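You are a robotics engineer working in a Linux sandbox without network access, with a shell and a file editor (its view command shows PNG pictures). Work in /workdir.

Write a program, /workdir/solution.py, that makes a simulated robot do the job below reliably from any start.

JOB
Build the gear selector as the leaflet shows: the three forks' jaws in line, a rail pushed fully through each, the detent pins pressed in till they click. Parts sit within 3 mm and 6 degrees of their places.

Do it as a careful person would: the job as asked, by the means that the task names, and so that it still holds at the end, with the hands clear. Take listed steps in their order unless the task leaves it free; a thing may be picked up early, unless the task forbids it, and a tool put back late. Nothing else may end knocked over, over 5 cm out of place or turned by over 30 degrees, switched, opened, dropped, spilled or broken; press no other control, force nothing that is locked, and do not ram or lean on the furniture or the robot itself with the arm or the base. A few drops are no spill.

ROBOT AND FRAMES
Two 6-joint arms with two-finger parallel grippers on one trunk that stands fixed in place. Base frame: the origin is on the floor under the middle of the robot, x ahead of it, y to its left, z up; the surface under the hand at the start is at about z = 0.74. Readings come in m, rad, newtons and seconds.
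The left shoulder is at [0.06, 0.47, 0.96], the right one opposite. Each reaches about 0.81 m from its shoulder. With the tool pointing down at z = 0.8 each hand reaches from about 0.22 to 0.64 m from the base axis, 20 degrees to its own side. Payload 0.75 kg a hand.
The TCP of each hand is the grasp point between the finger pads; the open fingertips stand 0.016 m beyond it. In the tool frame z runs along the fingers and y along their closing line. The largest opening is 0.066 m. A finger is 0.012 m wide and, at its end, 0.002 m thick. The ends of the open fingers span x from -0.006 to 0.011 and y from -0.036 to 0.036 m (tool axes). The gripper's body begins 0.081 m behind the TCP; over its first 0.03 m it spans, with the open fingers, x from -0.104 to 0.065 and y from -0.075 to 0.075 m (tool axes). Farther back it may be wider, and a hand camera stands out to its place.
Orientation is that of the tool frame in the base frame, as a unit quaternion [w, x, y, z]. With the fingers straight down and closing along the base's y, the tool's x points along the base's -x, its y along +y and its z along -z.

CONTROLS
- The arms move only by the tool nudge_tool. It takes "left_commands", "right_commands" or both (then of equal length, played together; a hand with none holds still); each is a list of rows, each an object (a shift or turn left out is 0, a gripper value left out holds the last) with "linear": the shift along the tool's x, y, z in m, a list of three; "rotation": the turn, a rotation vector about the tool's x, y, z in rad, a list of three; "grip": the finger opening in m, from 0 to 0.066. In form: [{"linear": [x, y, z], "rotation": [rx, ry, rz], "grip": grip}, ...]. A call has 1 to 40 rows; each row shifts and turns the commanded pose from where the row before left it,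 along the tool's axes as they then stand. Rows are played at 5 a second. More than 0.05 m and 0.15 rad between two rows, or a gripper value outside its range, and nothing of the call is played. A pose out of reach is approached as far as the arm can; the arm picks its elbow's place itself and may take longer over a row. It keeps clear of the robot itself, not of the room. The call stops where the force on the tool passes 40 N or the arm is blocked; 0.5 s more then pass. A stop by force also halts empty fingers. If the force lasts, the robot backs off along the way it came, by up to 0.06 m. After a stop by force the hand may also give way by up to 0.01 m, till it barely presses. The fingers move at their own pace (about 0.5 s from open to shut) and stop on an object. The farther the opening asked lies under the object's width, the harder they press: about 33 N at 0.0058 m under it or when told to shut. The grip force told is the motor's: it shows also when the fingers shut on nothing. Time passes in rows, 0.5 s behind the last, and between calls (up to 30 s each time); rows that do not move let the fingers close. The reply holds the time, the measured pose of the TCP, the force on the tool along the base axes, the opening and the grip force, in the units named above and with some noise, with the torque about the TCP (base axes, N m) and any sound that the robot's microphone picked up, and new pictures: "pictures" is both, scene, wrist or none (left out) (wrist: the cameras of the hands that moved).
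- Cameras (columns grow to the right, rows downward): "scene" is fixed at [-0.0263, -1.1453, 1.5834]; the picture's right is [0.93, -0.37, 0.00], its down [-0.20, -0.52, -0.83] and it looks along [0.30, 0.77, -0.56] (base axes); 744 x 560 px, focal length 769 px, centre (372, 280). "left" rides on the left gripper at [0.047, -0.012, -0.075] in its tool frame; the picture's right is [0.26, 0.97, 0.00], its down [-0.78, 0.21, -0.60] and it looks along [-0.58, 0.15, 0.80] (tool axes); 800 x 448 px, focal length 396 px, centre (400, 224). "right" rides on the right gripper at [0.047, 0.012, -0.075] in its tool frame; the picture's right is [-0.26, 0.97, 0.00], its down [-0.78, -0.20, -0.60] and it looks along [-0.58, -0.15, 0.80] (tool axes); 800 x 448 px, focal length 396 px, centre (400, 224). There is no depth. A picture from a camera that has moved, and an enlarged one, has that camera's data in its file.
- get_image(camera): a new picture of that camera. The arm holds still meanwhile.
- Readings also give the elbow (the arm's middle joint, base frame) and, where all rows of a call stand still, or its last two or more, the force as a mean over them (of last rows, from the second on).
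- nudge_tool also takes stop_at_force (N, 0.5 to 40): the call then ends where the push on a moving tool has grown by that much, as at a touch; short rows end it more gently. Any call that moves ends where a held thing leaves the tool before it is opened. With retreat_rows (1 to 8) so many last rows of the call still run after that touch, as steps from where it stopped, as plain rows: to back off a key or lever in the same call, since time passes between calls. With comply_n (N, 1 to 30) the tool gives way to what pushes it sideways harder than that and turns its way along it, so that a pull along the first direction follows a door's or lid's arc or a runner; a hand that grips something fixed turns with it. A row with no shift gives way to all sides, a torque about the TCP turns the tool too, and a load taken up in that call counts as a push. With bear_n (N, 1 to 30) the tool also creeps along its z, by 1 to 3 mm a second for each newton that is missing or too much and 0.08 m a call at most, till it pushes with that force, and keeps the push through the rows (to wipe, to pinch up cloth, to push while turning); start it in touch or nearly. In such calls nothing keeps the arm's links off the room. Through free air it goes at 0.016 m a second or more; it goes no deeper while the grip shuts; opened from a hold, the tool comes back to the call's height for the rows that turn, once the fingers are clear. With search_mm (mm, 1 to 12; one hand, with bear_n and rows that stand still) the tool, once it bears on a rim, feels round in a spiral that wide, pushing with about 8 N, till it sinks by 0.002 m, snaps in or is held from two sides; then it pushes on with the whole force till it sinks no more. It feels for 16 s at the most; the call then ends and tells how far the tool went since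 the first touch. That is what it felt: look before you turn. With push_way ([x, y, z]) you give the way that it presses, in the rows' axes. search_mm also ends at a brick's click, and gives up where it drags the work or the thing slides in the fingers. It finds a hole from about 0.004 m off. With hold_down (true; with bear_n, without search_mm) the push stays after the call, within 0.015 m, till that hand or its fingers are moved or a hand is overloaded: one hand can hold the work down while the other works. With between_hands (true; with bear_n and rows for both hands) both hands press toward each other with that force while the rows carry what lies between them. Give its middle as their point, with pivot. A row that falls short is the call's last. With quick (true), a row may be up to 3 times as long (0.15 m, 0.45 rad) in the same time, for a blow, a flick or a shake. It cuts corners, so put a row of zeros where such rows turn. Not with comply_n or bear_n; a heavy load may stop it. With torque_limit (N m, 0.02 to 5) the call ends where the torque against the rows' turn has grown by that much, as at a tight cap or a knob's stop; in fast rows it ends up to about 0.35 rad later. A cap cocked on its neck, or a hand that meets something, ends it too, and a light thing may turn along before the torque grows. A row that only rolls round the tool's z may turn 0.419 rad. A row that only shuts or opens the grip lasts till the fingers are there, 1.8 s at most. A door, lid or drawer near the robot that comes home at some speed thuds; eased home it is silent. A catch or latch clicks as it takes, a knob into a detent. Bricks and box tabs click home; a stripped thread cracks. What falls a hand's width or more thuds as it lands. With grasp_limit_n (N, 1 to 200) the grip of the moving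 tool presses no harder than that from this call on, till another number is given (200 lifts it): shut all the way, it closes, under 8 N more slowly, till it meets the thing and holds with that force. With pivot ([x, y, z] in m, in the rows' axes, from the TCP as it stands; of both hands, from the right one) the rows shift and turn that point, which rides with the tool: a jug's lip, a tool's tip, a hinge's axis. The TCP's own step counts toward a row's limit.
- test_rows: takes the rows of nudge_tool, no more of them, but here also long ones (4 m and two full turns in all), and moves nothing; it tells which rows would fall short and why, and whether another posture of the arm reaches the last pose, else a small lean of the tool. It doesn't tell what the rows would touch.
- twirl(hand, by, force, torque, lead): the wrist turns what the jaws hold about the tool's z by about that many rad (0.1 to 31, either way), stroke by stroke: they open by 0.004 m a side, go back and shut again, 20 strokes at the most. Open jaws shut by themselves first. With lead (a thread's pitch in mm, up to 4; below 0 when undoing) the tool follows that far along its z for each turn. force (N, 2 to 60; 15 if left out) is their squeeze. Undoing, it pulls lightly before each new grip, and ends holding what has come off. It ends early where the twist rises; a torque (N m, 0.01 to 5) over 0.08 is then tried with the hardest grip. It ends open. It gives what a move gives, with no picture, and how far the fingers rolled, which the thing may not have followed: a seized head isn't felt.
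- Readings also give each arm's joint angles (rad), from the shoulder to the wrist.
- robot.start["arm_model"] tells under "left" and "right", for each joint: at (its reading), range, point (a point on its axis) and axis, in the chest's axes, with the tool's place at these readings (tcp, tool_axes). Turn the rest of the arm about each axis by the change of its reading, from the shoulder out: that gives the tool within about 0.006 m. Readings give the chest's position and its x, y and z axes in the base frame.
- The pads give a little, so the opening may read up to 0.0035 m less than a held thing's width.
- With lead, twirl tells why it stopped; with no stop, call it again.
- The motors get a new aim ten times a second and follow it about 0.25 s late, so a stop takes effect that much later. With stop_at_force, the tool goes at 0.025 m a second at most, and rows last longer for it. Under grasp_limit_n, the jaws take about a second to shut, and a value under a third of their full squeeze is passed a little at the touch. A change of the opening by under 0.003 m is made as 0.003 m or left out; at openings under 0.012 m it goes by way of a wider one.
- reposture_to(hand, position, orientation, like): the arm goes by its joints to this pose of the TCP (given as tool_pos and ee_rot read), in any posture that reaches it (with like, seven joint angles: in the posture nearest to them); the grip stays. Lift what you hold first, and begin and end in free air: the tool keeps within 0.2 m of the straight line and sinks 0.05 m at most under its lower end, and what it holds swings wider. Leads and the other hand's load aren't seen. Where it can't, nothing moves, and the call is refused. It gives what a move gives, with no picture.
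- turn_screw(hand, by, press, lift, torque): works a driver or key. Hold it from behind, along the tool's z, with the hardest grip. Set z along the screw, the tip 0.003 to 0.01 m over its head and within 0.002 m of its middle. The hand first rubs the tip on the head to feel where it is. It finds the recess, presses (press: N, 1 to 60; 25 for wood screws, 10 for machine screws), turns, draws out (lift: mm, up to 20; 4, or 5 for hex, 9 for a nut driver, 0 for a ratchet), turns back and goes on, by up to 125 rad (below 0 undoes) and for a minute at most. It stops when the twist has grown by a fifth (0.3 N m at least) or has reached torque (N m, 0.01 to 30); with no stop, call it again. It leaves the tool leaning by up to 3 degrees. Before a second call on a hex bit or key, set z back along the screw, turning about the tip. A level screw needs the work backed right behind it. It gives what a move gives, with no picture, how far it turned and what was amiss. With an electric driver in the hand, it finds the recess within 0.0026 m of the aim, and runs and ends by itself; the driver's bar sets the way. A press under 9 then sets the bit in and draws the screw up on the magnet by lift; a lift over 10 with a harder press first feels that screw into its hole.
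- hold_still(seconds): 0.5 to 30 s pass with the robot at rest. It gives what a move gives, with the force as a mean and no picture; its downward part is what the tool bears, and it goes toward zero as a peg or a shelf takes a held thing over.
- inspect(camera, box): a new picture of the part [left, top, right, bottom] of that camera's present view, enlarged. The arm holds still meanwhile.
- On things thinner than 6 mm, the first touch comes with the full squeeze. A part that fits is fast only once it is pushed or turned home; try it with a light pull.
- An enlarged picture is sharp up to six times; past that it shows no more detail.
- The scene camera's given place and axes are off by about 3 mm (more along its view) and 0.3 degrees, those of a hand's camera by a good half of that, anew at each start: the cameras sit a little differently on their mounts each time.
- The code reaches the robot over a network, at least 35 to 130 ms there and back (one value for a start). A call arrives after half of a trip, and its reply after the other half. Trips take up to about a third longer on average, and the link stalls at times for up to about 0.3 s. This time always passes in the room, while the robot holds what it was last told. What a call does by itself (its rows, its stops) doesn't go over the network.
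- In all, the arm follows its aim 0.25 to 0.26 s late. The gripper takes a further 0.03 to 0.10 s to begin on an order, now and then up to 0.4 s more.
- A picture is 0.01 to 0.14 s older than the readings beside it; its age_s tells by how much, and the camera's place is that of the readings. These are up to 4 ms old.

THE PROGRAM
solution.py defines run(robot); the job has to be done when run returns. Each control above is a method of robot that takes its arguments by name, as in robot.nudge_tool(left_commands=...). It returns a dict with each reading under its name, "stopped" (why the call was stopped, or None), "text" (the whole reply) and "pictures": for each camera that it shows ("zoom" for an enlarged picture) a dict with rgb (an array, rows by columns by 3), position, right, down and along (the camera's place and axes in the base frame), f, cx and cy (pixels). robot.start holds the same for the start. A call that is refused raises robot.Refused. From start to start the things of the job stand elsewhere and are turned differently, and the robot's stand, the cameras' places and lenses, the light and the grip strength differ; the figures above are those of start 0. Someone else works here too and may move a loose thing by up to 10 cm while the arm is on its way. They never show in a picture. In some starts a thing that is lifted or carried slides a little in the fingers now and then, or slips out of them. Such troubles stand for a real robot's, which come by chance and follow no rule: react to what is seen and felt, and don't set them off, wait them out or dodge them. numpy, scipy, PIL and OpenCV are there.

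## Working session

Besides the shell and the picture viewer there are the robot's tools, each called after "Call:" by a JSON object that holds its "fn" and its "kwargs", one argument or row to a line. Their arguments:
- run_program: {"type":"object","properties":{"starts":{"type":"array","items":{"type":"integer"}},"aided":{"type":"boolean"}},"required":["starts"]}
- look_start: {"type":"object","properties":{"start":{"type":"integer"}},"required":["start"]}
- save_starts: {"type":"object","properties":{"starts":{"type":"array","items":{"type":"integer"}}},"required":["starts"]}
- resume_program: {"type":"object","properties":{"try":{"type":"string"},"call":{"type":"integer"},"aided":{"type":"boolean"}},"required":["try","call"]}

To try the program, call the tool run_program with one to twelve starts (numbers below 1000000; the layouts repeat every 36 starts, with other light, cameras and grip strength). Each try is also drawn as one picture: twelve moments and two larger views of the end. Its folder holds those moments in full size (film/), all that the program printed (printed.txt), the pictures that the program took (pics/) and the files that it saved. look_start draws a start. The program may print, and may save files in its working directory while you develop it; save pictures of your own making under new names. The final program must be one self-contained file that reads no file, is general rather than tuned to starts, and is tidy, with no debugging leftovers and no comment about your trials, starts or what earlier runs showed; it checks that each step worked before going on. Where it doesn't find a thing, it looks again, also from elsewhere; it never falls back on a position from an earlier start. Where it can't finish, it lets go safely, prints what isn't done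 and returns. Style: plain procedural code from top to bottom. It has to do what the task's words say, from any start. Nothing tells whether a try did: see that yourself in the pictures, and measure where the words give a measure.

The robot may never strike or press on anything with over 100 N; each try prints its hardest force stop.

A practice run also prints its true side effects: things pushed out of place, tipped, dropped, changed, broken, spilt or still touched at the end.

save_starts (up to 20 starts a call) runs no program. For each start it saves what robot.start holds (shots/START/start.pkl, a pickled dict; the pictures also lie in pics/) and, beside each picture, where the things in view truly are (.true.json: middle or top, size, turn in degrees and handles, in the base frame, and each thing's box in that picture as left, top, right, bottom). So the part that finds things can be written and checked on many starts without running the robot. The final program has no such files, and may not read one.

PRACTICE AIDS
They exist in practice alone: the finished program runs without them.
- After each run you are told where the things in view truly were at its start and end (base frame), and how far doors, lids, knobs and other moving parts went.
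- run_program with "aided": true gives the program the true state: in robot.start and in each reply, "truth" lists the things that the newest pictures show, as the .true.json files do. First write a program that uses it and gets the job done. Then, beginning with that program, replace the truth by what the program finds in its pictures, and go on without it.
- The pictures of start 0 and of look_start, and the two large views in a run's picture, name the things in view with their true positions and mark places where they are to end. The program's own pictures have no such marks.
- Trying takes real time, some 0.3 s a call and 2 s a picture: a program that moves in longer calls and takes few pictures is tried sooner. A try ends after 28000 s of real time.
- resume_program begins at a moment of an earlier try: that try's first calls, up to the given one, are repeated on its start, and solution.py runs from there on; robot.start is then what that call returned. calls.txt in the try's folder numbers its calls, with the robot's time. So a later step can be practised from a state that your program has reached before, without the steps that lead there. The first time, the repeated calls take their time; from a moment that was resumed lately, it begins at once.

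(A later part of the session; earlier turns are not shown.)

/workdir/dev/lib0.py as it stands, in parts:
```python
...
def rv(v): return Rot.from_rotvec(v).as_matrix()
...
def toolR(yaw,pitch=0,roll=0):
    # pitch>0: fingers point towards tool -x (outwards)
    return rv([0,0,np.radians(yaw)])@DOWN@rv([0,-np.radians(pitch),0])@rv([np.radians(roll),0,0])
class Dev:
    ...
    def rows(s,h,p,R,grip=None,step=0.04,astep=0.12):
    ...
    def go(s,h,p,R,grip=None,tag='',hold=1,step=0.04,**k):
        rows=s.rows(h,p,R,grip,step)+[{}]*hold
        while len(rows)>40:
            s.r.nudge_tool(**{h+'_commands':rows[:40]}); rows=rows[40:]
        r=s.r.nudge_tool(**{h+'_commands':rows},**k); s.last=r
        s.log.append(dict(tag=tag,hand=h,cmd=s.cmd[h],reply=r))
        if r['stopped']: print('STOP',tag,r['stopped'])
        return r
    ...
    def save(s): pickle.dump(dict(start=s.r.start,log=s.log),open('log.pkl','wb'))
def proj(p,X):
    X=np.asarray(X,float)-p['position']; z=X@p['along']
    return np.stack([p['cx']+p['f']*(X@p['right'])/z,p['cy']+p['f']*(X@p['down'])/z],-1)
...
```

Call:
{"fn": "run_program", "kwargs": {
  "starts": [1,2,4,8,10,13,14,22],
  "aided": true
}}

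```text
start 1: the program ran to its end; ended at 5 s after 11 calls; force stops 0; side effects: none; picture: runs/006_start1/film.png
truly, at the start (base frame, m): cranked fork middle [0.505, 0.325, 0.799], turned 0.0 degrees; straight fork middle [0.558, 0.081, 0.795], turned -163.0 degrees; cranked fork middle [0.565, 0.325, 0.799], turned 0.0 degrees; shift rail middle [0.46, -0.239, 0.747], turned 115.0 degrees; shift rail middle [0.55, -0.181, 0.762], turned -90.0 degrees; shift rail middle [0.615, -0.241, 0.747], turned 88.0 degrees; detent pin middle [0.513, 0.186, 0.749], turned 140.0 degrees; detent pin middle [0.286, 0.214, 0.749], turned 96.0 degrees; detent pin middle [0.409, 0.301, 0.749], turned 78.0 degrees
truly, at the end (base frame, m): cranked fork middle [0.505, 0.325, 0.799], turned 0.0 degrees; straight fork middle [0.558, 0.081, 0.795], turned -163.0 degrees; cranked fork middle [0.565, 0.325, 0.799], turned 0.0 degrees; shift rail middle [0.46, -0.239, 0.747], turned 115.0 degrees; shift rail middle [0.55, -0.181, 0.762], turned -90.0 degrees; shift rail middle [0.615, -0.241, 0.747], turned 88.0 degrees; detent pin middle [0.513, 0.186, 0.749], turned 140.0 degrees; detent pin middle [0.286, 0.214, 0.749], turned 96.0 degrees; detent pin middle [0.409, 0.301, 0.749], turned 78.0 degrees

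start 2: the program ran to its end; ended at 6 s after 11 calls; force stops 0; side effects: none; picture: runs/006_start2/film.png
truly, at the start (base frame, m): cranked fork middle [0.555, 0.175, 0.799], turned 0.0 degrees; straight fork middle [0.374, -0.104, 0.795], turned -35.0 degrees; cranked fork middle [0.615, 0.175, 0.799], turned 0.0 degrees; shift rail middle [0.558, -0.331, 0.762], turned -90.0 degrees; shift rail middle [0.554, -0.199, 0.747], turned -172.0 degrees; shift rail middle [0.642, -0.331, 0.762], turned -90.0 degrees; detent pin middle [0.34, 0.076, 0.749], turned 105.0 degrees; detent pin middle [0.317, 0.019, 0.749], turned 90.0 degrees; detent pin middle [0.413, 0.321, 0.749], turned -153.0 degrees
truly, at the end (base frame, m): cranked fork middle [0.555, 0.175, 0.799], turned 0.0 degrees; straight fork middle [0.374, -0.104, 0.795], turned -35.0 degrees; cranked fork middle [0.615, 0.175, 0.799], turned 0.0 degrees; shift rail middle [0.558, -0.331, 0.762], turned -90.0 degrees; shift rail middle [0.554, -0.199, 0.747], turned -172.0 degrees; shift rail middle [0.642, -0.331, 0.762], turned -90.0 degrees; detent pin middle [0.34, 0.076, 0.749], turned 105.0 degrees; detent pin middle [0.317, 0.019, 0.749], turned 90.0 degrees; detent pin middle [0.413, 0.321, 0.749], turned -153.0 degrees

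start 4: the program ran to its end; ended at 6 s after 11 calls; force stops 0; side effects: none; picture: runs/006_start4/film.png
truly, at the start (base frame, m): cranked fork middle [0.505, 0.176, 0.799], turned 0.0 degrees; straight fork middle [0.422, 0.275, 0.795], turned -45.0 degrees; cranked fork middle [0.565, 0.176, 0.799], turned 0.0 degrees; shift rail middle [0.538, -0.146, 0.749], turned -95.0 degrees; shift rail middle [0.404, -0.327, 0.747], turned -113.0 degrees; shift rail middle [0.604, -0.049, 0.747], turned -82.0 degrees; detent pin middle [0.305, 0.135, 0.749], turned 137.0 degrees; detent pin middle [0.652, 0.19, 0.749], turned -91.0 degrees; detent pin middle [0.277, 0.236, 0.749], turned -44.0 degrees
truly, at the end (base frame, m): cranked fork middle [0.505, 0.176, 0.799], turned 0.0 degrees; straight fork middle [0.422, 0.275, 0.795], turned -45.0 degrees; cranked fork middle [0.565, 0.176, 0.799], turned 0.0 degrees; shift rail middle [0.538, -0.146, 0.749], turned -95.0 degrees; shift rail middle [0.404, -0.327, 0.747], turned -113.0 degrees; shift rail middle [0.604, -0.049, 0.747], turned -82.0 degrees; detent pin middle [0.305, 0.135, 0.749], turned 137.0 degrees; detent pin middle [0.652, 0.19, 0.749], turned -91.0 degrees; detent pin middle [0.277, 0.236, 0.749], turned -44.0 degrees

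start 8: the program ran to its end; ended at 6 s after 11 calls; force stops 0; side effects: none; picture: runs/006_start8/film.png
truly, at the start (base frame, m): cranked fork middle [0.505, 0.125, 0.799], turned 0.0 degrees; straight fork middle [0.527, 0.007, 0.795], turned 107.0 degrees; cranked fork middle [0.565, 0.125, 0.799], turned 0.0 degrees; shift rail middle [0.508, -0.381, 0.762], turned -90.0 degrees; shift rail middle [0.55, -0.381, 0.762], turned -90.0 degrees; shift rail middle [0.385, -0.309, 0.754], turned -70.0 degrees; detent pin middle [0.548, -0.182, 0.749], turned -37.0 degrees; detent pin middle [0.423, 0.133, 0.753], turned 95.0 degrees; detent pin middle [0.422, 0.187, 0.749], turned -119.0 degrees
truly, at the end (base frame, m): cranked fork middle [0.505, 0.125, 0.799], turned 0.0 degrees; straight fork middle [0.527, 0.007, 0.795], turned 107.0 degrees; cranked fork middle [0.565, 0.125, 0.799], turned 0.0 degrees; shift rail middle [0.508, -0.381, 0.762], turned -90.0 degrees; shift rail middle [0.55, -0.381, 0.762], turned -90.0 degrees; shift rail middle [0.385, -0.309, 0.754], turned -70.0 degrees; detent pin middle [0.548, -0.182, 0.749], turned -37.0 degrees; detent pin middle [0.423, 0.133, 0.753], turned 95.0 degrees; detent pin middle [0.422, 0.187, 0.749], turned -119.0 degrees

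start 10: the program ran to its end; ended at 5 s after 11 calls; force stops 0; side effects: none; picture: runs/006_start10/film.png
truly, at the start (base frame, m): cranked fork middle [0.455, 0.125, 0.799], turned 0.0 degrees; straight fork middle [0.349, 0.204, 0.769], turned -161.0 degrees; cranked fork middle [0.515, 0.125, 0.799], turned 0.0 degrees; shift rail middle [0.363, -0.358, 0.747], turned 97.0 degrees; shift rail middle [0.416, -0.349, 0.747], turned -87.0 degrees; shift rail middle [0.567, -0.358, 0.747], turned 93.0 degrees; detent pin middle [0.278, 0.197, 0.749], turned -153.0 degrees; detent pin middle [0.468, -0.098, 0.749], turned 154.0 degrees; detent pin middle [0.571, -0.091, 0.749], turned 84.0 degrees; leaflet middle [0.739, -0.107, 0.873], turned -102.0 degrees
truly, at the end (base frame, m): cranked fork middle [0.455, 0.125, 0.799], turned 0.0 degrees; straight fork middle [0.349, 0.204, 0.769], turned -161.0 degrees; cranked fork middle [0.515, 0.125, 0.799], turned 0.0 degrees; shift rail middle [0.363, -0.358, 0.747], turned 97.0 degrees; shift rail middle [0.416, -0.349, 0.747], turned -87.0 degrees; shift rail middle [0.567, -0.358, 0.747], turned 93.0 degrees; detent pin middle [0.278, 0.197, 0.749], turned -153.0 degrees; detent pin middle [0.468, -0.098, 0.749], turned 154.0 degrees; detent pin middle [0.571, -0.091, 0.749], turned 84.0 degrees

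start 13: the program ran to its end; ended at 6 s after 11 calls; force stops 0; side effects: none; picture: runs/006_start13/film.png
truly, at the start (base frame, m): cranked fork middle [0.455, 0.076, 0.799], turned 0.0 degrees; straight fork middle [0.355, 0.103, 0.795], turned -90.0 degrees; cranked fork middle [0.515, 0.076, 0.799], turned 0.0 degrees; shift rail middle [0.458, -0.43, 0.762], turned -90.0 degrees; shift rail middle [0.41, -0.423, 0.747], turned -89.0 degrees; shift rail middle [0.53, -0.236, 0.747], turned 104.0 degrees; detent pin middle [0.378, 0.239, 0.749], turned 38.0 degrees; detent pin middle [0.359, 0.193, 0.749], turned 29.0 degrees; detent pin middle [0.401, 0.006, 0.749], turned -72.0 degrees
truly, at the end (base frame, m): cranked fork middle [0.455, 0.076, 0.799], turned 0.0 degrees; straight fork middle [0.355, 0.103, 0.795], turned -90.0 degrees; cranked fork middle [0.515, 0.076, 0.799], turned 0.0 degrees; shift rail middle [0.458, -0.43, 0.762], turned -90.0 degrees; shift rail middle [0.41, -0.423, 0.747], turned -89.0 degrees; shift rail middle [0.53, -0.236, 0.747], turned 104.0 degrees; detent pin middle [0.378, 0.239, 0.749], turned 38.0 degrees; detent pin middle [0.359, 0.193, 0.749], turned 29.0 degrees; detent pin middle [0.401, 0.006, 0.749], turned -72.0 degrees

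start 14: the program ran to its end; ended at 6 s after 11 calls; force stops 0; side effects: none; picture: runs/006_start14/film.png
truly, at the start (base frame, m): cranked fork middle [0.505, 0.076, 0.799], turned 0.0 degrees; straight fork middle [0.56, -0.174, 0.795], turned 10.0 degrees; cranked fork middle [0.565, 0.076, 0.799], turned 0.0 degrees; shift rail middle [0.431, -0.276, 0.758], turned -1.0 degrees; shift rail middle [0.44, -0.368, 0.75], turned -34.0 degrees; shift rail middle [0.592, -0.43, 0.762], turned -90.0 degrees; detent pin middle [0.61, 0.161, 0.749], turned 149.0 degrees; detent pin middle [0.553, -0.013, 0.749], turned -36.0 degrees; detent pin middle [0.327, -0.217, 0.749], turned -24.0 degrees
truly, at the end (base frame, m): cranked fork middle [0.505, 0.076, 0.799], turned 0.0 degrees; straight fork middle [0.56, -0.174, 0.795], turned 10.0 degrees; cranked fork middle [0.565, 0.076, 0.799], turned 0.0 degrees; shift rail middle [0.431, -0.276, 0.758], turned -1.0 degrees; shift rail middle [0.44, -0.368, 0.75], turned -34.0 degrees; shift rail middle [0.592, -0.43, 0.762], turned -90.0 degrees; detent pin middle [0.61, 0.161, 0.749], turned 149.0 degrees; detent pin middle [0.553, -0.013, 0.749], turned -36.0 degrees; detent pin middle [0.327, -0.217, 0.749], turned -24.0 degrees

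start 22: the program ran to its end; ended at 5 s after 11 calls; force stops 0; side effects: none; picture: runs/006_start22/film.png
truly, at the start (base frame, m): cranked fork middle [0.505, 0.226, 0.799], turned 0.0 degrees; straight fork middle [0.55, -0.087, 0.795], turned -6.0 degrees; cranked fork middle [0.565, 0.226, 0.799], turned 0.0 degrees; shift rail middle [0.395, -0.261, 0.747], turned 120.0 degrees; shift rail middle [0.55, -0.28, 0.762], turned -90.0 degrees; shift rail middle [0.628, -0.238, 0.747], turned -89.0 degrees; detent pin middle [0.5, 0.319, 0.749], turned -173.0 degrees; detent pin middle [0.282, 0.254, 0.749], turned -19.0 degrees; detent pin middle [0.303, 0.319, 0.749], turned -77.0 degrees
truly, at the end (base frame, m): cranked fork middle [0.505, 0.226, 0.799], turned 0.0 degrees; straight fork middle [0.55, -0.087, 0.795], turned -6.0 degrees; cranked fork middle [0.565, 0.226, 0.799], turned 0.0 degrees; shift rail middle [0.395, -0.261, 0.747], turned 120.0 degrees; shift rail middle [0.55, -0.28, 0.762], turned -90.0 degrees; shift rail middle [0.628, -0.238, 0.747], turned -89.0 degrees; detent pin middle [0.5, 0.319, 0.749], turned -173.0 degrees; detent pin middle [0.282, 0.254, 0.749], turned -19.0 degrees; detent pin middle [0.303, 0.319, 0.749], turned -77.0 degrees
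```

```bash
cd /workdir; cat > dev/vis.py <<'E'
import pickle, numpy as np, cv2
from PIL import Image, ImageDraw
def load(run): return pickle.load(open(f'/workdir/runs/{run}/log.pkl','rb'))
def pics(run,tag=None):
    out=[]
    for e in load(run)['log']:
        if tag is None or e['tag']==tag:
            out+=list(e['reply']['pictures'].values())
    return out
def mont(ims,cols,name='/workdir/tmp/a.png',scale=1,labels=None):
    ims=[np.asarray(i) for i in ims]
    ims=[np.dstack([i]*3) if i.ndim==2 else i for i in ims]
    if scale!=1: ims=[cv2.resize(i,None,fx=scale,fy=scale,interpolation=cv2.INTER_AREA if scale<1 else cv2.INTER_CUBIC) for i in ims]
    h=max(i.shape[0] for i in ims); w=max(i.shape[1] for i in ims)
    M=Image.new('RGB',(w*cols,h*((len(ims)+cols-1)//cols)))
    for k,i in enumerate(ims):
        M.paste(Image.fromarray(i.astype(np.uint8)),(w*(k%cols),h*(k//cols)))
        if labels: ImageDraw.Draw(M).text((w*(k%cols)+3,h*(k//cols)+3),str(labels[k]),fill=(255,40,40),font_size=16)
    M.save(name)
E
cd dev; python3 -c "
from vis import *
mont([pics(f'006_start{s}','housing')[0]['rgb'] for s in (2,4,10,13,14,22)],2)
"
```

```text
(no output)
```

View /workdir/tmp/a.png

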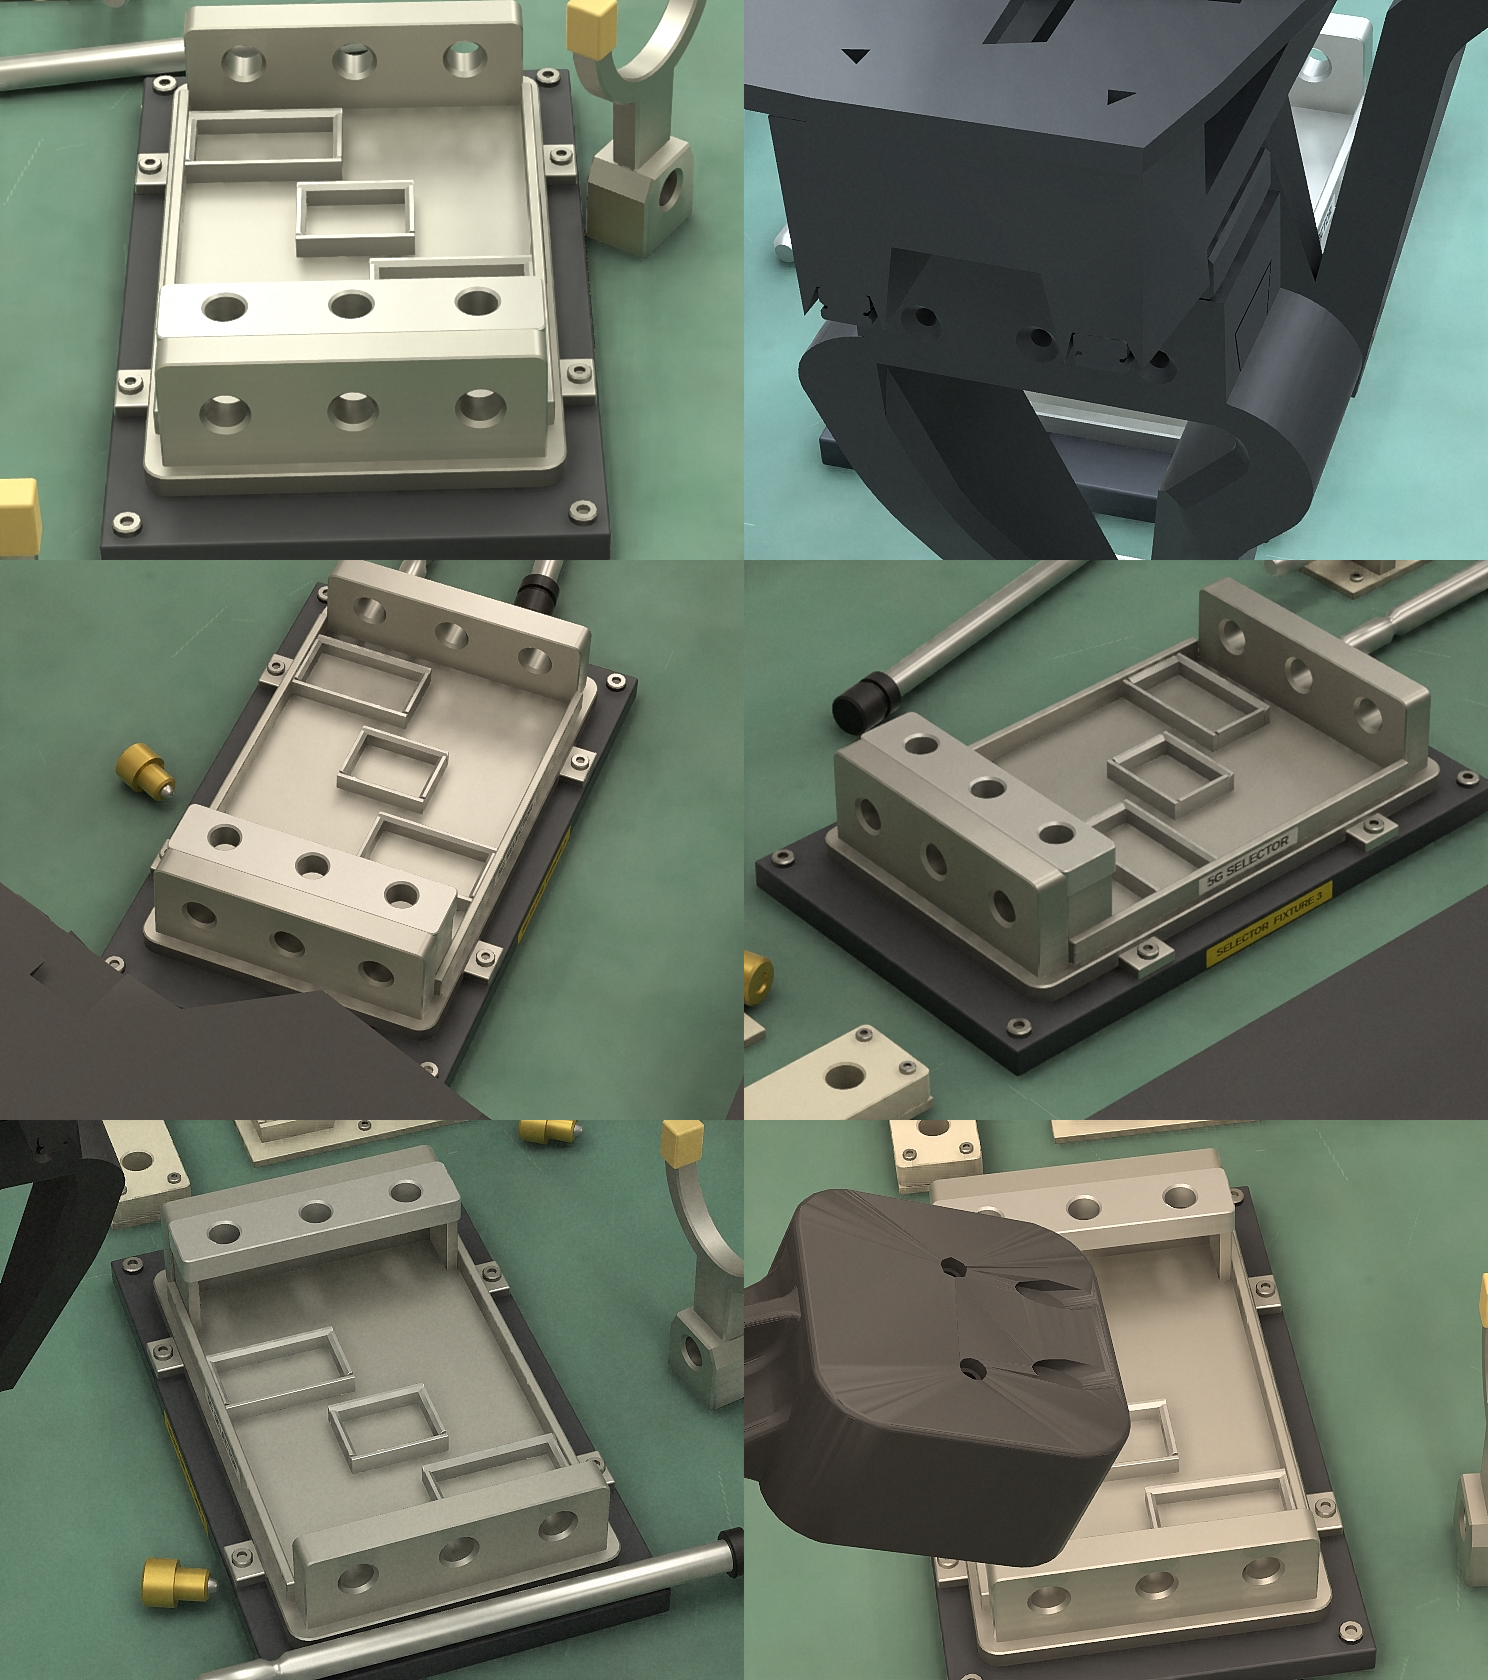

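```bash
cd /workdir/dev; cat > ba0.py <<'E'
from vis import *
from lib0 import *
import json
from scipy.optimize import least_squares
cams={s:pics(f'006_start{s}','housing')[0] for s in (2,10,13,14)}
j=json.load(open('/workdir/runs/004_start1/pics/006_zoom.json')); cams[1]={k:np.array(v) for k,v in j.items() if k!='age_s'}
cf={1:(.505,.3255),2:(.555,.1755),10:(.455,.1255),13:(.455,.0755),14:(.505,.0755)}
O={2:dict(Rip=(243,62),Ri0=(354,60),Rim=(464,58),Tp=(224,307),T0=(351,303),Tm=(477,300),Lp=(225,413),L0=(353,410),Lm=(481,407),Spm=(164,83),Smm=(548,76),Spp=(126,522),Smp=(583,510),Cpm=(149,162),Cmm=(561,156),Cpp=(130,382),Cmp=(579,371),Mpm=(297,182),Mmm=(413,180),Mpp=(296,238),Mmp=(414,235),Fmm=(342,110),Fmp=(342,161),Fpp=(184,165),Npm=(371,260)),
10:dict(Rip=(369,49),Ri0=(451,75),Rim=(534,101),Tp=(224,276),T0=(312,305),Tm=(401,334),Lp=(198,353),L0=(286,382),Lm=(375,411),Smm=(616,121),Spp=(115,404),Smp=(429,510),Cpm=(276,106),Cmm=(580,200),Cmp=(485,397),Mpm=(366,169),Mmm=(447,195),Mpp=(337,214),Mmp=(420,240),Fmm=(431,109),Fmp=(406,154),Npm=(380,254)),
13:dict(Rip=(488,75),Ri0=(554,114),Rim=(624,155),Tp=(177,184),T0=(244,227),Tm=(312,273),Lp=(123,255),L0=(189,299),Lm=(257,346),Smm=(724,217),Spp=(39,297),Smp=(274,466),Cmm=(629,264),Cmp=(404,388),Mpm=(422,174),Mmm=(489,214),Mpp=(364,201),Mmp=(430,243),Ppp=(13,305),Pmp=(276,493),Bmp=(276,516)),
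14:dict(Tm=(223,112),T0=(315,92),Tp=(405,72),Rom=(358,455),Ro0=(459,430),Rop=(557,406),Smp=(132,145),Cmp=(163,232),Cmm=(241,436),Cpp=(491,152),Mmp=(328,287),Mpp=(423,265),Mmm=(351,336),Mpm=(448,312),Npp=(333,208),Npm=(355,253),Fmp=(423,346),Fpp=(555,315),Pmp=(112,142)),
1:dict(Tm=(181,118),T0=(274,94),Tp=(365,71),Rom=(341,405),Ro0=(443,374),Rop=(542,344),Smp=(88,178),Smm=(279,508),Spm=(634,396),Cmp=(125,245),Cmm=(221,412),Cpp=(459,154),Mmp=(302,273),Mpp=(395,248),Mmm=(332,312),Mpm=(425,286),Pmm=(272,533),Ppm=(663,407),Pmp=(67,181),Bmm=(272,557),Npp=(299,208),Npm=(327,245))}
names=sorted({k for o in O.values() for k in o}); S=list(O)
def res(x):
    P=dict(zip(names,x[:3*len(names)].reshape(-1,3))); c=x[3*len(names):].reshape(-1,6); r=[]
    for i,s in enumerate(S):
        cam=dict(cams[s]); R=rv(c[i,3:]); cam['position']=cam['position']+c[i,:3]
        for k in('right','down','along'): cam[k]=R@cam[k]
        for k,u in O[s].items(): r+=list(proj(cam,P[k]+[cf[s][0],cf[s][1],0.74])-u)
        r+=list(c[i,:3]/0.004)+list(c[i,3:]/0.005)
    r+=[(P['Tp'][0]-P['Tm'][0]-0.084)/1e-4,(P['Tp'][1]-P['Tm'][1])/1e-4,P['Bmp'][2]/1e-3,P['Bmm'][2]/1e-3,P['Bmp'][0]-P['Pmp'][0],(P['Spp'][2]-P['Smm'][2])/1e-4,(P['Smp'][2]-P['Spm'][2])/1e-4]
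    for a,b in(('Bmp','Pmp'),('Bmm','Pmm')): r+=list((P[a]-P[b])[:2]/1e-4)
    r+=[(P[k][2]-P['Pmp'][2])/1e-4 for k in('Pmm','Ppm','Ppp')]
    return np.array(r)
x=np.r_[np.tile([-.085,-.225,.02],len(names)),np.zeros(6*len(S))]
f=least_squares(res,x,x_scale=1e-3); print(np.sqrt(np.mean(f.fun**2)))
P=dict(zip(names,f.x[:3*len(names)].reshape(-1,3)))
c=np.mean([P[k] for k in('Spp','Spm','Smp','Smm')],0); c[2]=0; print('centre',c)
for k in names: print(k,np.round((P[k]-c)*1000,1))
print(np.round(f.x[3*len(names):].reshape(-1,6)*1000,1))
E
python3 ba0.py; python3 -c "
from vis import *
mont([pics(f'006_start{s}',t)[0]['rgb'] for s,t in ((2,'forks'),(13,'forks'),(10,'straight'),(13,'straight'),(14,'pin'),(14,'forks'))],2)
"
```

```text
1.7367713407518584
centre [-0.06856121 -0.23541232  0.        ]
Bmm [ -76.  -124.1   -1.9]
Bmp [-77.4 122.5  -2.4]
Cmm [-71.6 -60.7  15.7]
Cmp [-71.6  55.8  15.9]
Cpm [ 72.  -62.1  15.8]
Cpp [71.6 56.  16.4]
Fmm [  4.9 -79.1  24.2]
Fmp [  4.7 -48.3  25.2]
Fpp [ 58.9 -48.7  24.3]
L0 [-0.2 97.5 38.5]
Lm [-39.2  97.6  38.5]
Lp [38.7 97.5 38.5]
Mmm [-19.5 -34.7  25.5]
Mmp [-19.4  -5.3  25.1]
Mpm [ 19.2 -35.   25.4]
Mpp [19.5 -5.7 24.8]
Npm [-5.   7.9 25.4]
Npp [-4.9 36.6 25.1]
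Pmm [ -76.  -124.1    8.3]
Pmp [-77.4 122.5   8.3]
Ppm [  77.4 -123.1    8.3]
Ppp [ 76.  123.3   8.3]
Ri0 [  0.2 -89.3  38.2]
Rim [-38.5 -89.8  37.4]
Rip [ 39.1 -89.9  38.2]
Ro0 [  -0.7 -103.2   37.7]
Rom [ -38.9 -100.5   35.4]
Rop [  36.7 -106.5   40.5]
Smm [ -69.4 -115.5   11.2]
Smp [-69.7 115.8  11.3]
Spm [  69.5 -115.8   11.4]
Spp [ 69.5 115.4  11.2]
T0 [-0.5 70.8 58.4]
Tm [-41.9  70.9  58.9]
Tp [41.3 70.8 57.5]
[[  8.2  17.2  19.3  -0.7   0.2   0.8]
 [ -5.4  10.6  15.7   1.2  -4.9   4.4]
 [ -7.2   2.9   5.5   0.9  -2.7   6.1]
 [  2.4 -16.3  14.4   2.   -2.9  -6.1]
 [  2.1 -14.4  12.7  -3.7  -5.1  -0.6]]
```

View /workdir/tmp/a.png

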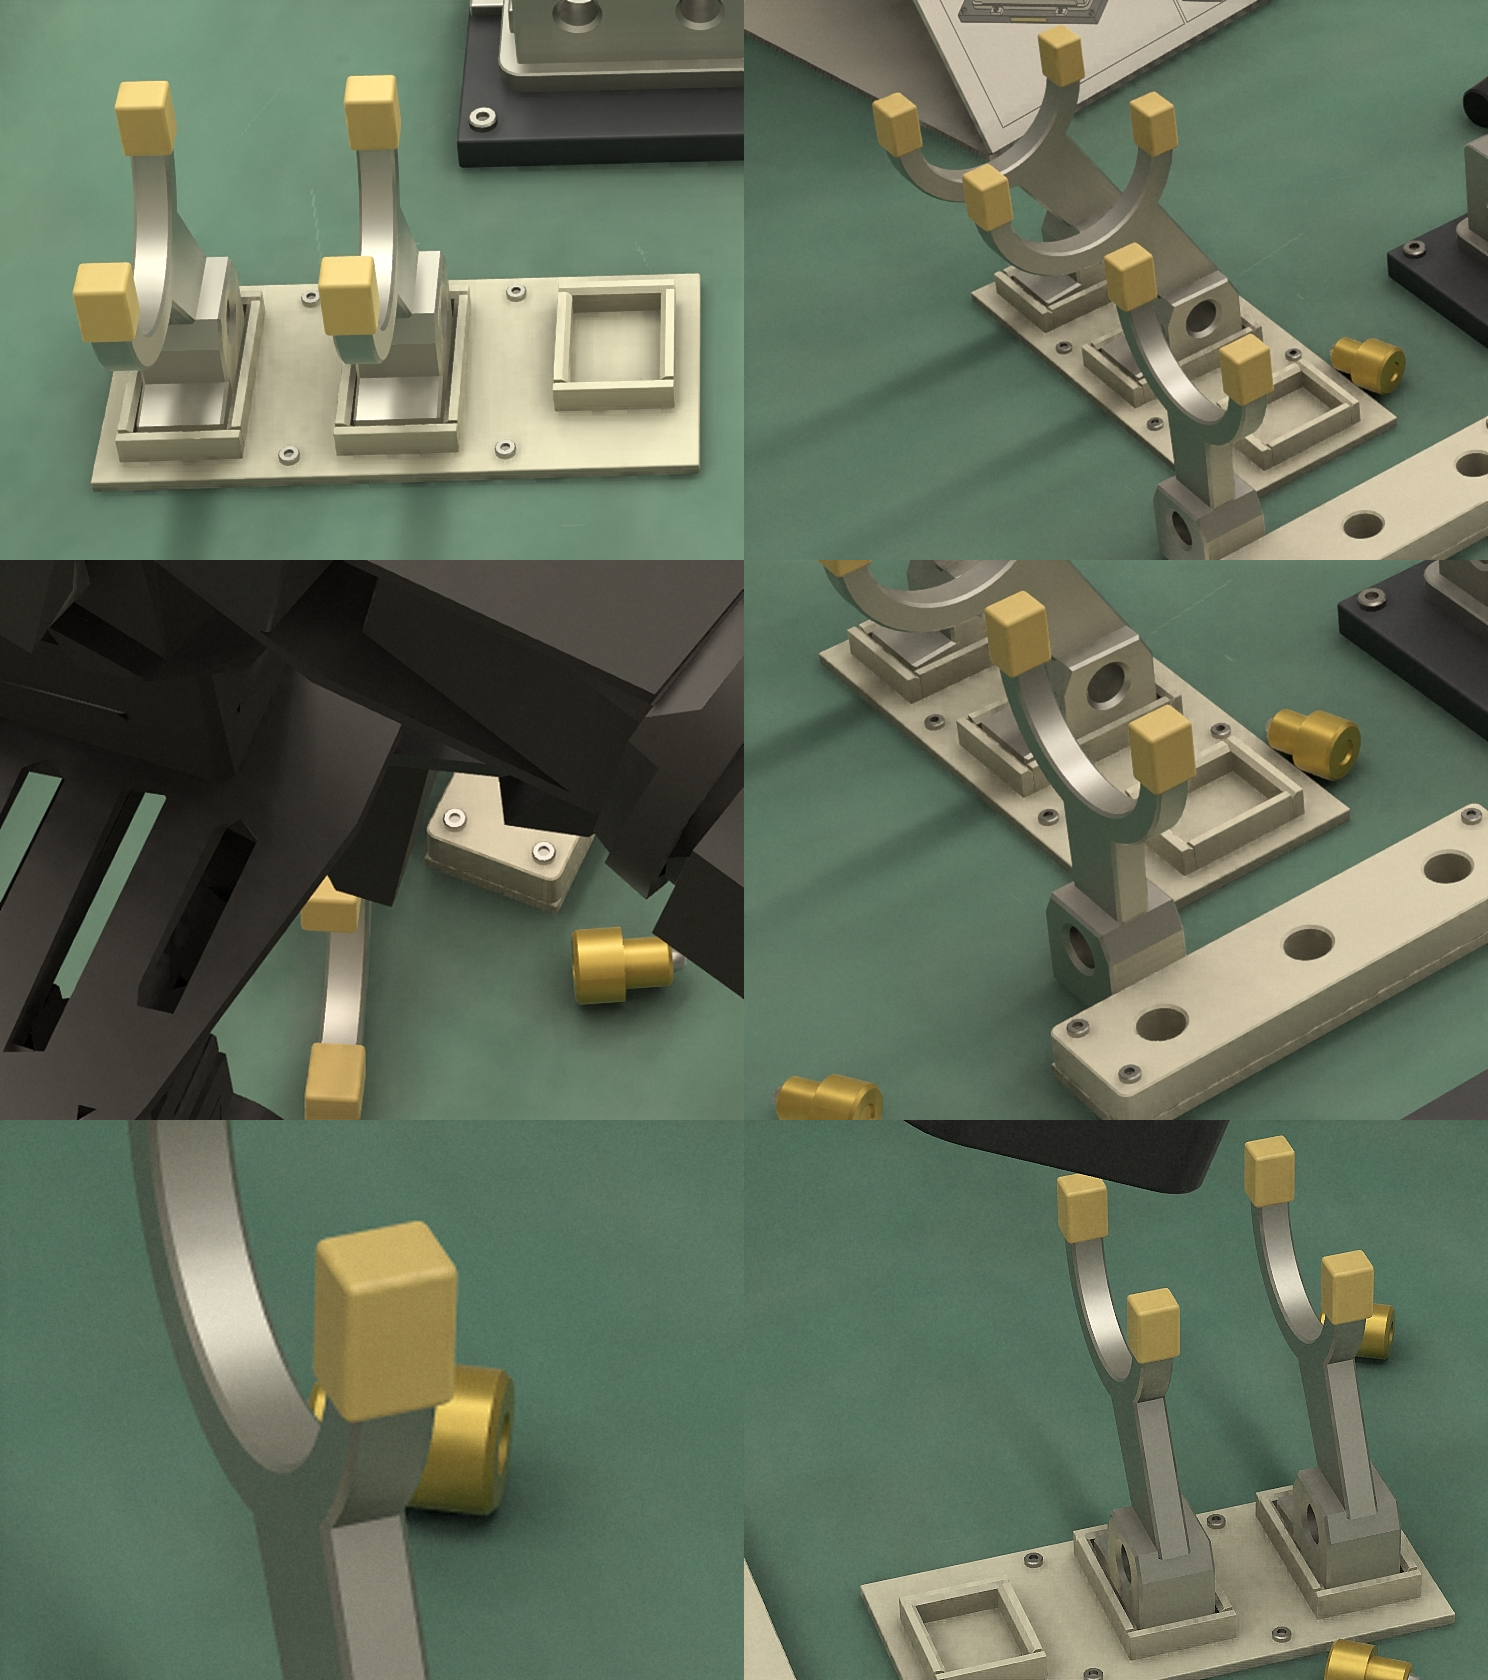

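```bash
cd /workdir/dev; sed -i "s|(P\['Tp'\]\[0\]-P\['Tm'\]\[0\]-0.084)/1e-4,||" ba0.py; python3 ba0.py | tr '\n' ' '
cat > ../solution.py <<'E'
import sys; sys.path.insert(0,'/workdir/dev')
from lib0 import *
def run(robot):
    d=Dev(robot)
    T=robot.start['truth']
    cf=min([t['centre'] for t in T if t['name']=='cranked fork'])
    H=np.array([cf[0]-0.07,cf[1]-0.235,0.76])
    rng=np.random.default_rng(1)
    for h,o,sg in(('left','right',1),('right','left',-1)):
        d.go(o,[0.25,-0.42*sg,1.12],toolR(0))
        for g in (0.066,0.03,0.012,0.0):
            d.go(h,H+[0.0,0.02*sg,0.24],toolR(-40*sg),grip=g,tag='grip',hold=4,pictures='wrist')
        for i in range(24):
            yaw=-45*sg+rng.uniform(-70,70); pit=rng.uniform(-25,35); rol=rng.uniform(-15,15)
            R=toolR(yaw,pit,rol)
            along=R@np.array([-0.4,0,0.9]); 
            hz=rng.uniform(0.15,0.26)
            p=H+[rng.uniform(-.03,.03),rng.uniform(-.04,.04),0]-along/abs(along[2])*hz*0.8; p[2]=H[2]+hz
            p[0]=min(p[0],0.52)
            old=d.cmd[h]; rows=d.rows(h,p,R); d.cmd[h]=old
            t=robot.test_rows(**{h+'_commands':rows[:40]})
            if 'every row' not in t['text']: print(t['text']); continue
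            d.go(h,p,R,grip=0.066,tag='cal',hold=2,pictures='wrist')
        d.go(h,[0.3,0.3*sg,1.1],toolR(0))
    d.save()
E
```

```text
0.7171708012831715 centre [-0.07993763 -0.23342538  0.        ] Bmm [ -74.1 -121.1   -0. ] Bmp [-7.560e+01  1.207e+02 -1.000e-01] Cmm [-70.1 -59.7  18.2] Cmp [-70.   54.9  18.4] Cpm [ 70.3 -60.3  18.8] Cpp [70.1 54.9 18.7] Fmm [  4.7 -77.7  26.5] Fmp [  4.6 -47.4  27.5] Fpp [ 57.6 -47.9  26.5] L0 [ 0.1 96.  40.6] Lm [-38.   96.1  40.5] Lp [38.1 96.1 40.6] Mmm [-19.1 -34.1  27.8] Mmp [-18.9  -5.2  27.3] Mpm [ 18.9 -34.5  27.6] Mpp [19.2 -5.6 27. ] Npm [-4.8  7.8 27.6] Npp [-4.7 36.  27.3] Pmm [ -74.1 -121.1   10.7] Pmp [-75.6 120.7  10.7] Ppm [  75.9 -121.    10.7] Ppp [ 74.6 121.4  10.7] Ri0 [  0.1 -87.8  40.2] Rim [-37.8 -88.3  39.3] Rip [ 38.2 -88.4  40.2] Ro0 [  -0.3 -100.9   39.2] Rom [-37.6 -98.3  37. ] Rop [  36.3 -104.2   41.9] Smm [ -68.1 -113.7   13.9] Smp [-68.1 114.   13.9] Spm [  67.9 -114.    13.9] Spp [ 68.2 113.6  13.9] T0 [-0.1 69.7 59.9] Tm [-38.1  69.8  59.8] Tp [38.  69.8 59.7] [[ 0.6  3.3  3.2 -5.1  2.2 -1.6]  [-2.8 -0.3 -0.8 -0.3  0.4  1.6]  [ 1.5 -3.  -2.5 -0.7  1.8  2.3]  [ 0.6 -2.3  0.6  4.8  2.1 -4.2]  [-0.   2.3  1.1 -1.1 -1.4  1.1]] 
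```

Call:
{"fn": "run_program", "kwargs": {
  "starts": [4,6],
  "aided": true
}}

```text
start 4: the program ran to its end; ended at 147 s after 97 calls; force stops 0; side effects: none; picture: runs/007_start4/film.png
truly, at the start (base frame, m): cranked fork middle [0.505, 0.176, 0.799], turned 0.0 degrees; straight fork middle [0.422, 0.275, 0.795], turned -45.0 degrees; cranked fork middle [0.565, 0.176, 0.799], turned 0.0 degrees; shift rail middle [0.538, -0.146, 0.749], turned -95.0 degrees; shift rail middle [0.404, -0.327, 0.747], turned -113.0 degrees; shift rail middle [0.604, -0.049, 0.747], turned -82.0 degrees; detent pin middle [0.305, 0.135, 0.749], turned 137.0 degrees; detent pin middle [0.652, 0.19, 0.749], turned -91.0 degrees; detent pin middle [0.277, 0.236, 0.749], turned -44.0 degrees
truly, at the end (base frame, m): cranked fork middle [0.505, 0.176, 0.799], turned 0.0 degrees; straight fork middle [0.422, 0.275, 0.795], turned -45.0 degrees; cranked fork middle [0.565, 0.176, 0.799], turned 0.0 degrees; shift rail middle [0.538, -0.146, 0.749], turned -95.0 degrees; shift rail middle [0.404, -0.327, 0.747], turned -113.0 degrees; shift rail middle [0.604, -0.049, 0.747], turned -82.0 degrees; detent pin middle [0.305, 0.135, 0.749], turned 137.0 degrees; detent pin middle [0.652, 0.19, 0.749], turned -91.0 degrees; detent pin middle [0.277, 0.236, 0.749], turned -44.0 degrees
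left hand would fall short: row 11 (row 11: joint 5 at its end (1 is at the shoulder); short by 0.015 m and 0.122 rad; no clear posture reaches the last pose from here; it does with the tool turned by [-0.227, -0.471, 0.035] rad about the base axes)
left hand would fall short: row 5, 6, 7 (row 5: joint 5 at its end (1 is at the shoulder); short by 0.004 m and 0.017 rad; no clear posture reaches the last pose from here)
left hand would fall short: row 6, 7, 8 (row 6: joint 5 at its end (1 is at the shoulder); short by 0.02 m and 0.07 rad; no clear posture reaches the last pose from here)
left hand would fall short: row 4 (row 4: the arm is stretched; short by 0.007 m and 0.105 rad; no clear posture reaches the last pose from here; it does with the tool turned by [-0.506, 0.017, 0.122] rad about the base axes)
left hand would fall short: row 1, 2, 3, 4, 5, 6, 7 (row 1: the arm is stretched; short by 0.006 m and 0.087 rad; no clear posture reaches the last pose from here; it does with the tool turned by [-0.367, -0.367, 0.087] rad about the base axes)
left hand would fall short: row 4, 5, 6, 7 (row 4: the arm is stretched; short by 0.006 m and 0.052 rad; no clear posture reaches the last pose from here; it does with the tool turned by [-0.524, 0.017, -0.052] rad about the base axes)
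right hand would fall short: row 10 (row 10: the arm is stretched; short by 0.004 m and 0.017 rad; no clear posture reaches the last pose from here; it does with the tool turned by [0.175, -0.489, 0.0] rad about the base axes)
right hand would fall short: row 8 (row 8: the arm is stretched; short by 0.009 m and 0.035 rad; no clear posture reaches the last pose from here; it does with the tool turned by [0.506, -0.07, -0.105] rad about the base axes)
right hand would fall short: row 6, 7 (row 6: the arm is stretched; short by 0.023 m and 0.07 rad; no clear posture reaches the last pose from here; it does with the tool turned by [0.471, -0.175, -0.122] rad about the base axes)
right hand would fall short: row 5, 6 (row 5: the arm is stretched; short by 0.004 m and 0.035 rad; no clear posture reaches the last pose from here; it does with the tool turned by [0.454, -0.262, -0.07] rad about the base axes)
right hand would fall short: row 7, 8, 9, 10, 11, 12, 13 (row 7: joint 5 at its end (1 is at the shoulder); short by 0.011 m and 0.087 rad; no clear posture reaches the last pose from here)

start 6: the program ran to its end; ended at 146 s after 97 calls; force stops 0; side effects: none; picture: runs/007_start6/film.png
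truly, at the start (base frame, m): cranked fork middle [0.505, 0.226, 0.799], turned 0.0 degrees; straight fork middle [0.71, 0.216, 0.795], turned 162.0 degrees; cranked fork middle [0.565, 0.226, 0.799], turned 0.0 degrees; shift rail middle [0.508, -0.28, 0.762], turned -90.0 degrees; shift rail middle [0.55, -0.28, 0.762], turned -90.0 degrees; shift rail middle [0.402, -0.292, 0.747], turned 117.0 degrees; detent pin middle [0.282, 0.236, 0.749], turned 143.0 degrees; detent pin middle [0.424, 0.311, 0.749], turned -65.0 degrees; detent pin middle [0.316, -0.083, 0.748], turned 171.0 degrees
truly, at the end (base frame, m): straight fork middle [0.71, 0.216, 0.795], turned 162.0 degrees; cranked fork middle [0.565, 0.226, 0.799], turned 0.0 degrees; shift rail middle [0.508, -0.28, 0.762], turned -90.0 degrees; shift rail middle [0.55, -0.28, 0.762], turned -90.0 degrees; shift rail middle [0.402, -0.292, 0.747], turned 117.0 degrees; detent pin middle [0.282, 0.236, 0.749], turned 143.0 degrees; detent pin middle [0.424, 0.311, 0.749], turned -65.0 degrees; detent pin middle [0.316, -0.083, 0.748], turned 171.0 degrees
left hand would fall short: row 10, 11 (row 10: the arm is stretched; short by 0.009 m and 0.052 rad; no clear posture reaches the last pose from here; it does with the tool turned by [-0.332, -0.401, 0.017] rad about the base axes)
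left hand would fall short: row 5, 6, 7 (row 5: the arm is stretched; short by 0.025 m and 0.087 rad; no clear posture reaches the last pose from here)
left hand would fall short: row 5, 6, 7, 8 (row 5: the arm is stretched; short by 0.004 m and 0.017 rad; no clear posture reaches the last pose from here)
left hand would fall short: row 3, 4 (row 3: the arm is stretched; short by 0.006 m and 0.087 rad; no clear posture reaches the last pose from here; it does with the tool turned by [-0.489, 0.14, 0.122] rad about the base axes)
left hand would fall short: row 1, 2, 3, 4, 5, 6, 7 (row 1: the arm is stretched; short by 0.006 m and 0.07 rad; no clear posture reaches the last pose from here; it does with the tool turned by [-0.454, -0.262, 0.07] rad about the base axes)
right hand would fall short: row 10 (row 10: the arm is stretched; short by 0.009 m and 0.052 rad; no clear posture reaches the last pose from here; it does with the tool turned by [0.157, -0.506, 0.0] rad about the base axes)
right hand would fall short: row 8 (row 8: the arm is stretched; short by 0.018 m and 0.087 rad; no clear posture reaches the last pose from here; it does with the tool turned by [0.506, -0.087, -0.105] rad about the base axes)
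right hand would fall short: row 16 (row 16: the arm is stretched; short by 0.005 m and 0.017 rad; no clear posture reaches the last pose from here; it does with the tool turned by [0.209, -0.07, 0.14] rad about the base axes)
right hand would fall short: row 14, 15, 16, 17, 18 (row 14: the arm is stretched; short by 0.008 m and 0.052 rad; no clear posture reaches the last pose from here; it does with the tool turned by [0.471, -0.192, -0.122] rad about the base axes)
right hand would fall short: row 5, 6 (row 5: the arm is stretched; short by 0.01 m and 0.087 rad; no clear posture reaches the last pose from here; it does with the tool turned by [0.436, -0.279, -0.087] rad about the base axes)
right hand would fall short: row 6, 7, 8, 9, 10, 11, 12, 13 (row 6: joint 5 at its end (1 is at the shoulder); short by 0.008 m and 0.07 rad; no clear posture reaches the last pose from here)
```

```bash
cd /workdir/dev; cat ../runs/007_start4/printed.txt | cut -c1-200; python3 -c "
from vis import *
mont([p['rgb'] for p in pics('007_start4','grip')[:4]+pics('007_start4','cal')[:4]],2)
"
```

```text
left hand would fall short: row 11 (row 11: joint 5 at its end (1 is at the shoulder); short by 0.015 m and 0.122 rad; no clear posture reaches the last pose from here; it does with the tool turned by
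left hand would fall short: row 5, 6, 7 (row 5: joint 5 at its end (1 is at the shoulder); short by 0.004 m and 0.017 rad; no clear posture reaches the last pose from here)
left hand would fall short: row 6, 7, 8 (row 6: joint 5 at its end (1 is at the shoulder); short by 0.02 m and 0.07 rad; no clear posture reaches the last pose from here)
left hand would fall short: row 4 (row 4: the arm is stretched; short by 0.007 m and 0.105 rad; no clear posture reaches the last pose from here; it does with the tool turned by [-0.506, 0.017, 0.122]
left hand would fall short: row 1, 2, 3, 4, 5, 6, 7 (row 1: the arm is stretched; short by 0.006 m and 0.087 rad; no clear posture reaches the last pose from here; it does with the tool turned by [-0.
left hand would fall short: row 4, 5, 6, 7 (row 4: the arm is stretched; short by 0.006 m and 0.052 rad; no clear posture reaches the last pose from here; it does with the tool turned by [-0.524, 0.01
right hand would fall short: row 10 (row 10: the arm is stretched; short by 0.004 m and 0.017 rad; no clear posture reaches the last pose from here; it does with the tool turned by [0.175, -0.489, 0.0
right hand would fall short: row 8 (row 8: the arm is stretched; short by 0.009 m and 0.035 rad; no clear posture reaches the last pose from here; it does with the tool turned by [0.506, -0.07, -0.105
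right hand would fall short: row 6, 7 (row 6: the arm is stretched; short by 0.023 m and 0.07 rad; no clear posture reaches the last pose from here; it does with the tool turned by [0.471, -0.175, -0.
right hand would fall short: row 5, 6 (row 5: the arm is stretched; short by 0.004 m and 0.035 rad; no clear posture reaches the last pose from here; it does with the tool turned by [0.454, -0.262, -0
right hand would fall short: row 7, 8, 9, 10, 11, 12, 13 (row 7: joint 5 at its end (1 is at the shoulder); short by 0.011 m and 0.087 rad; no clear posture reaches the last pose from here)
```

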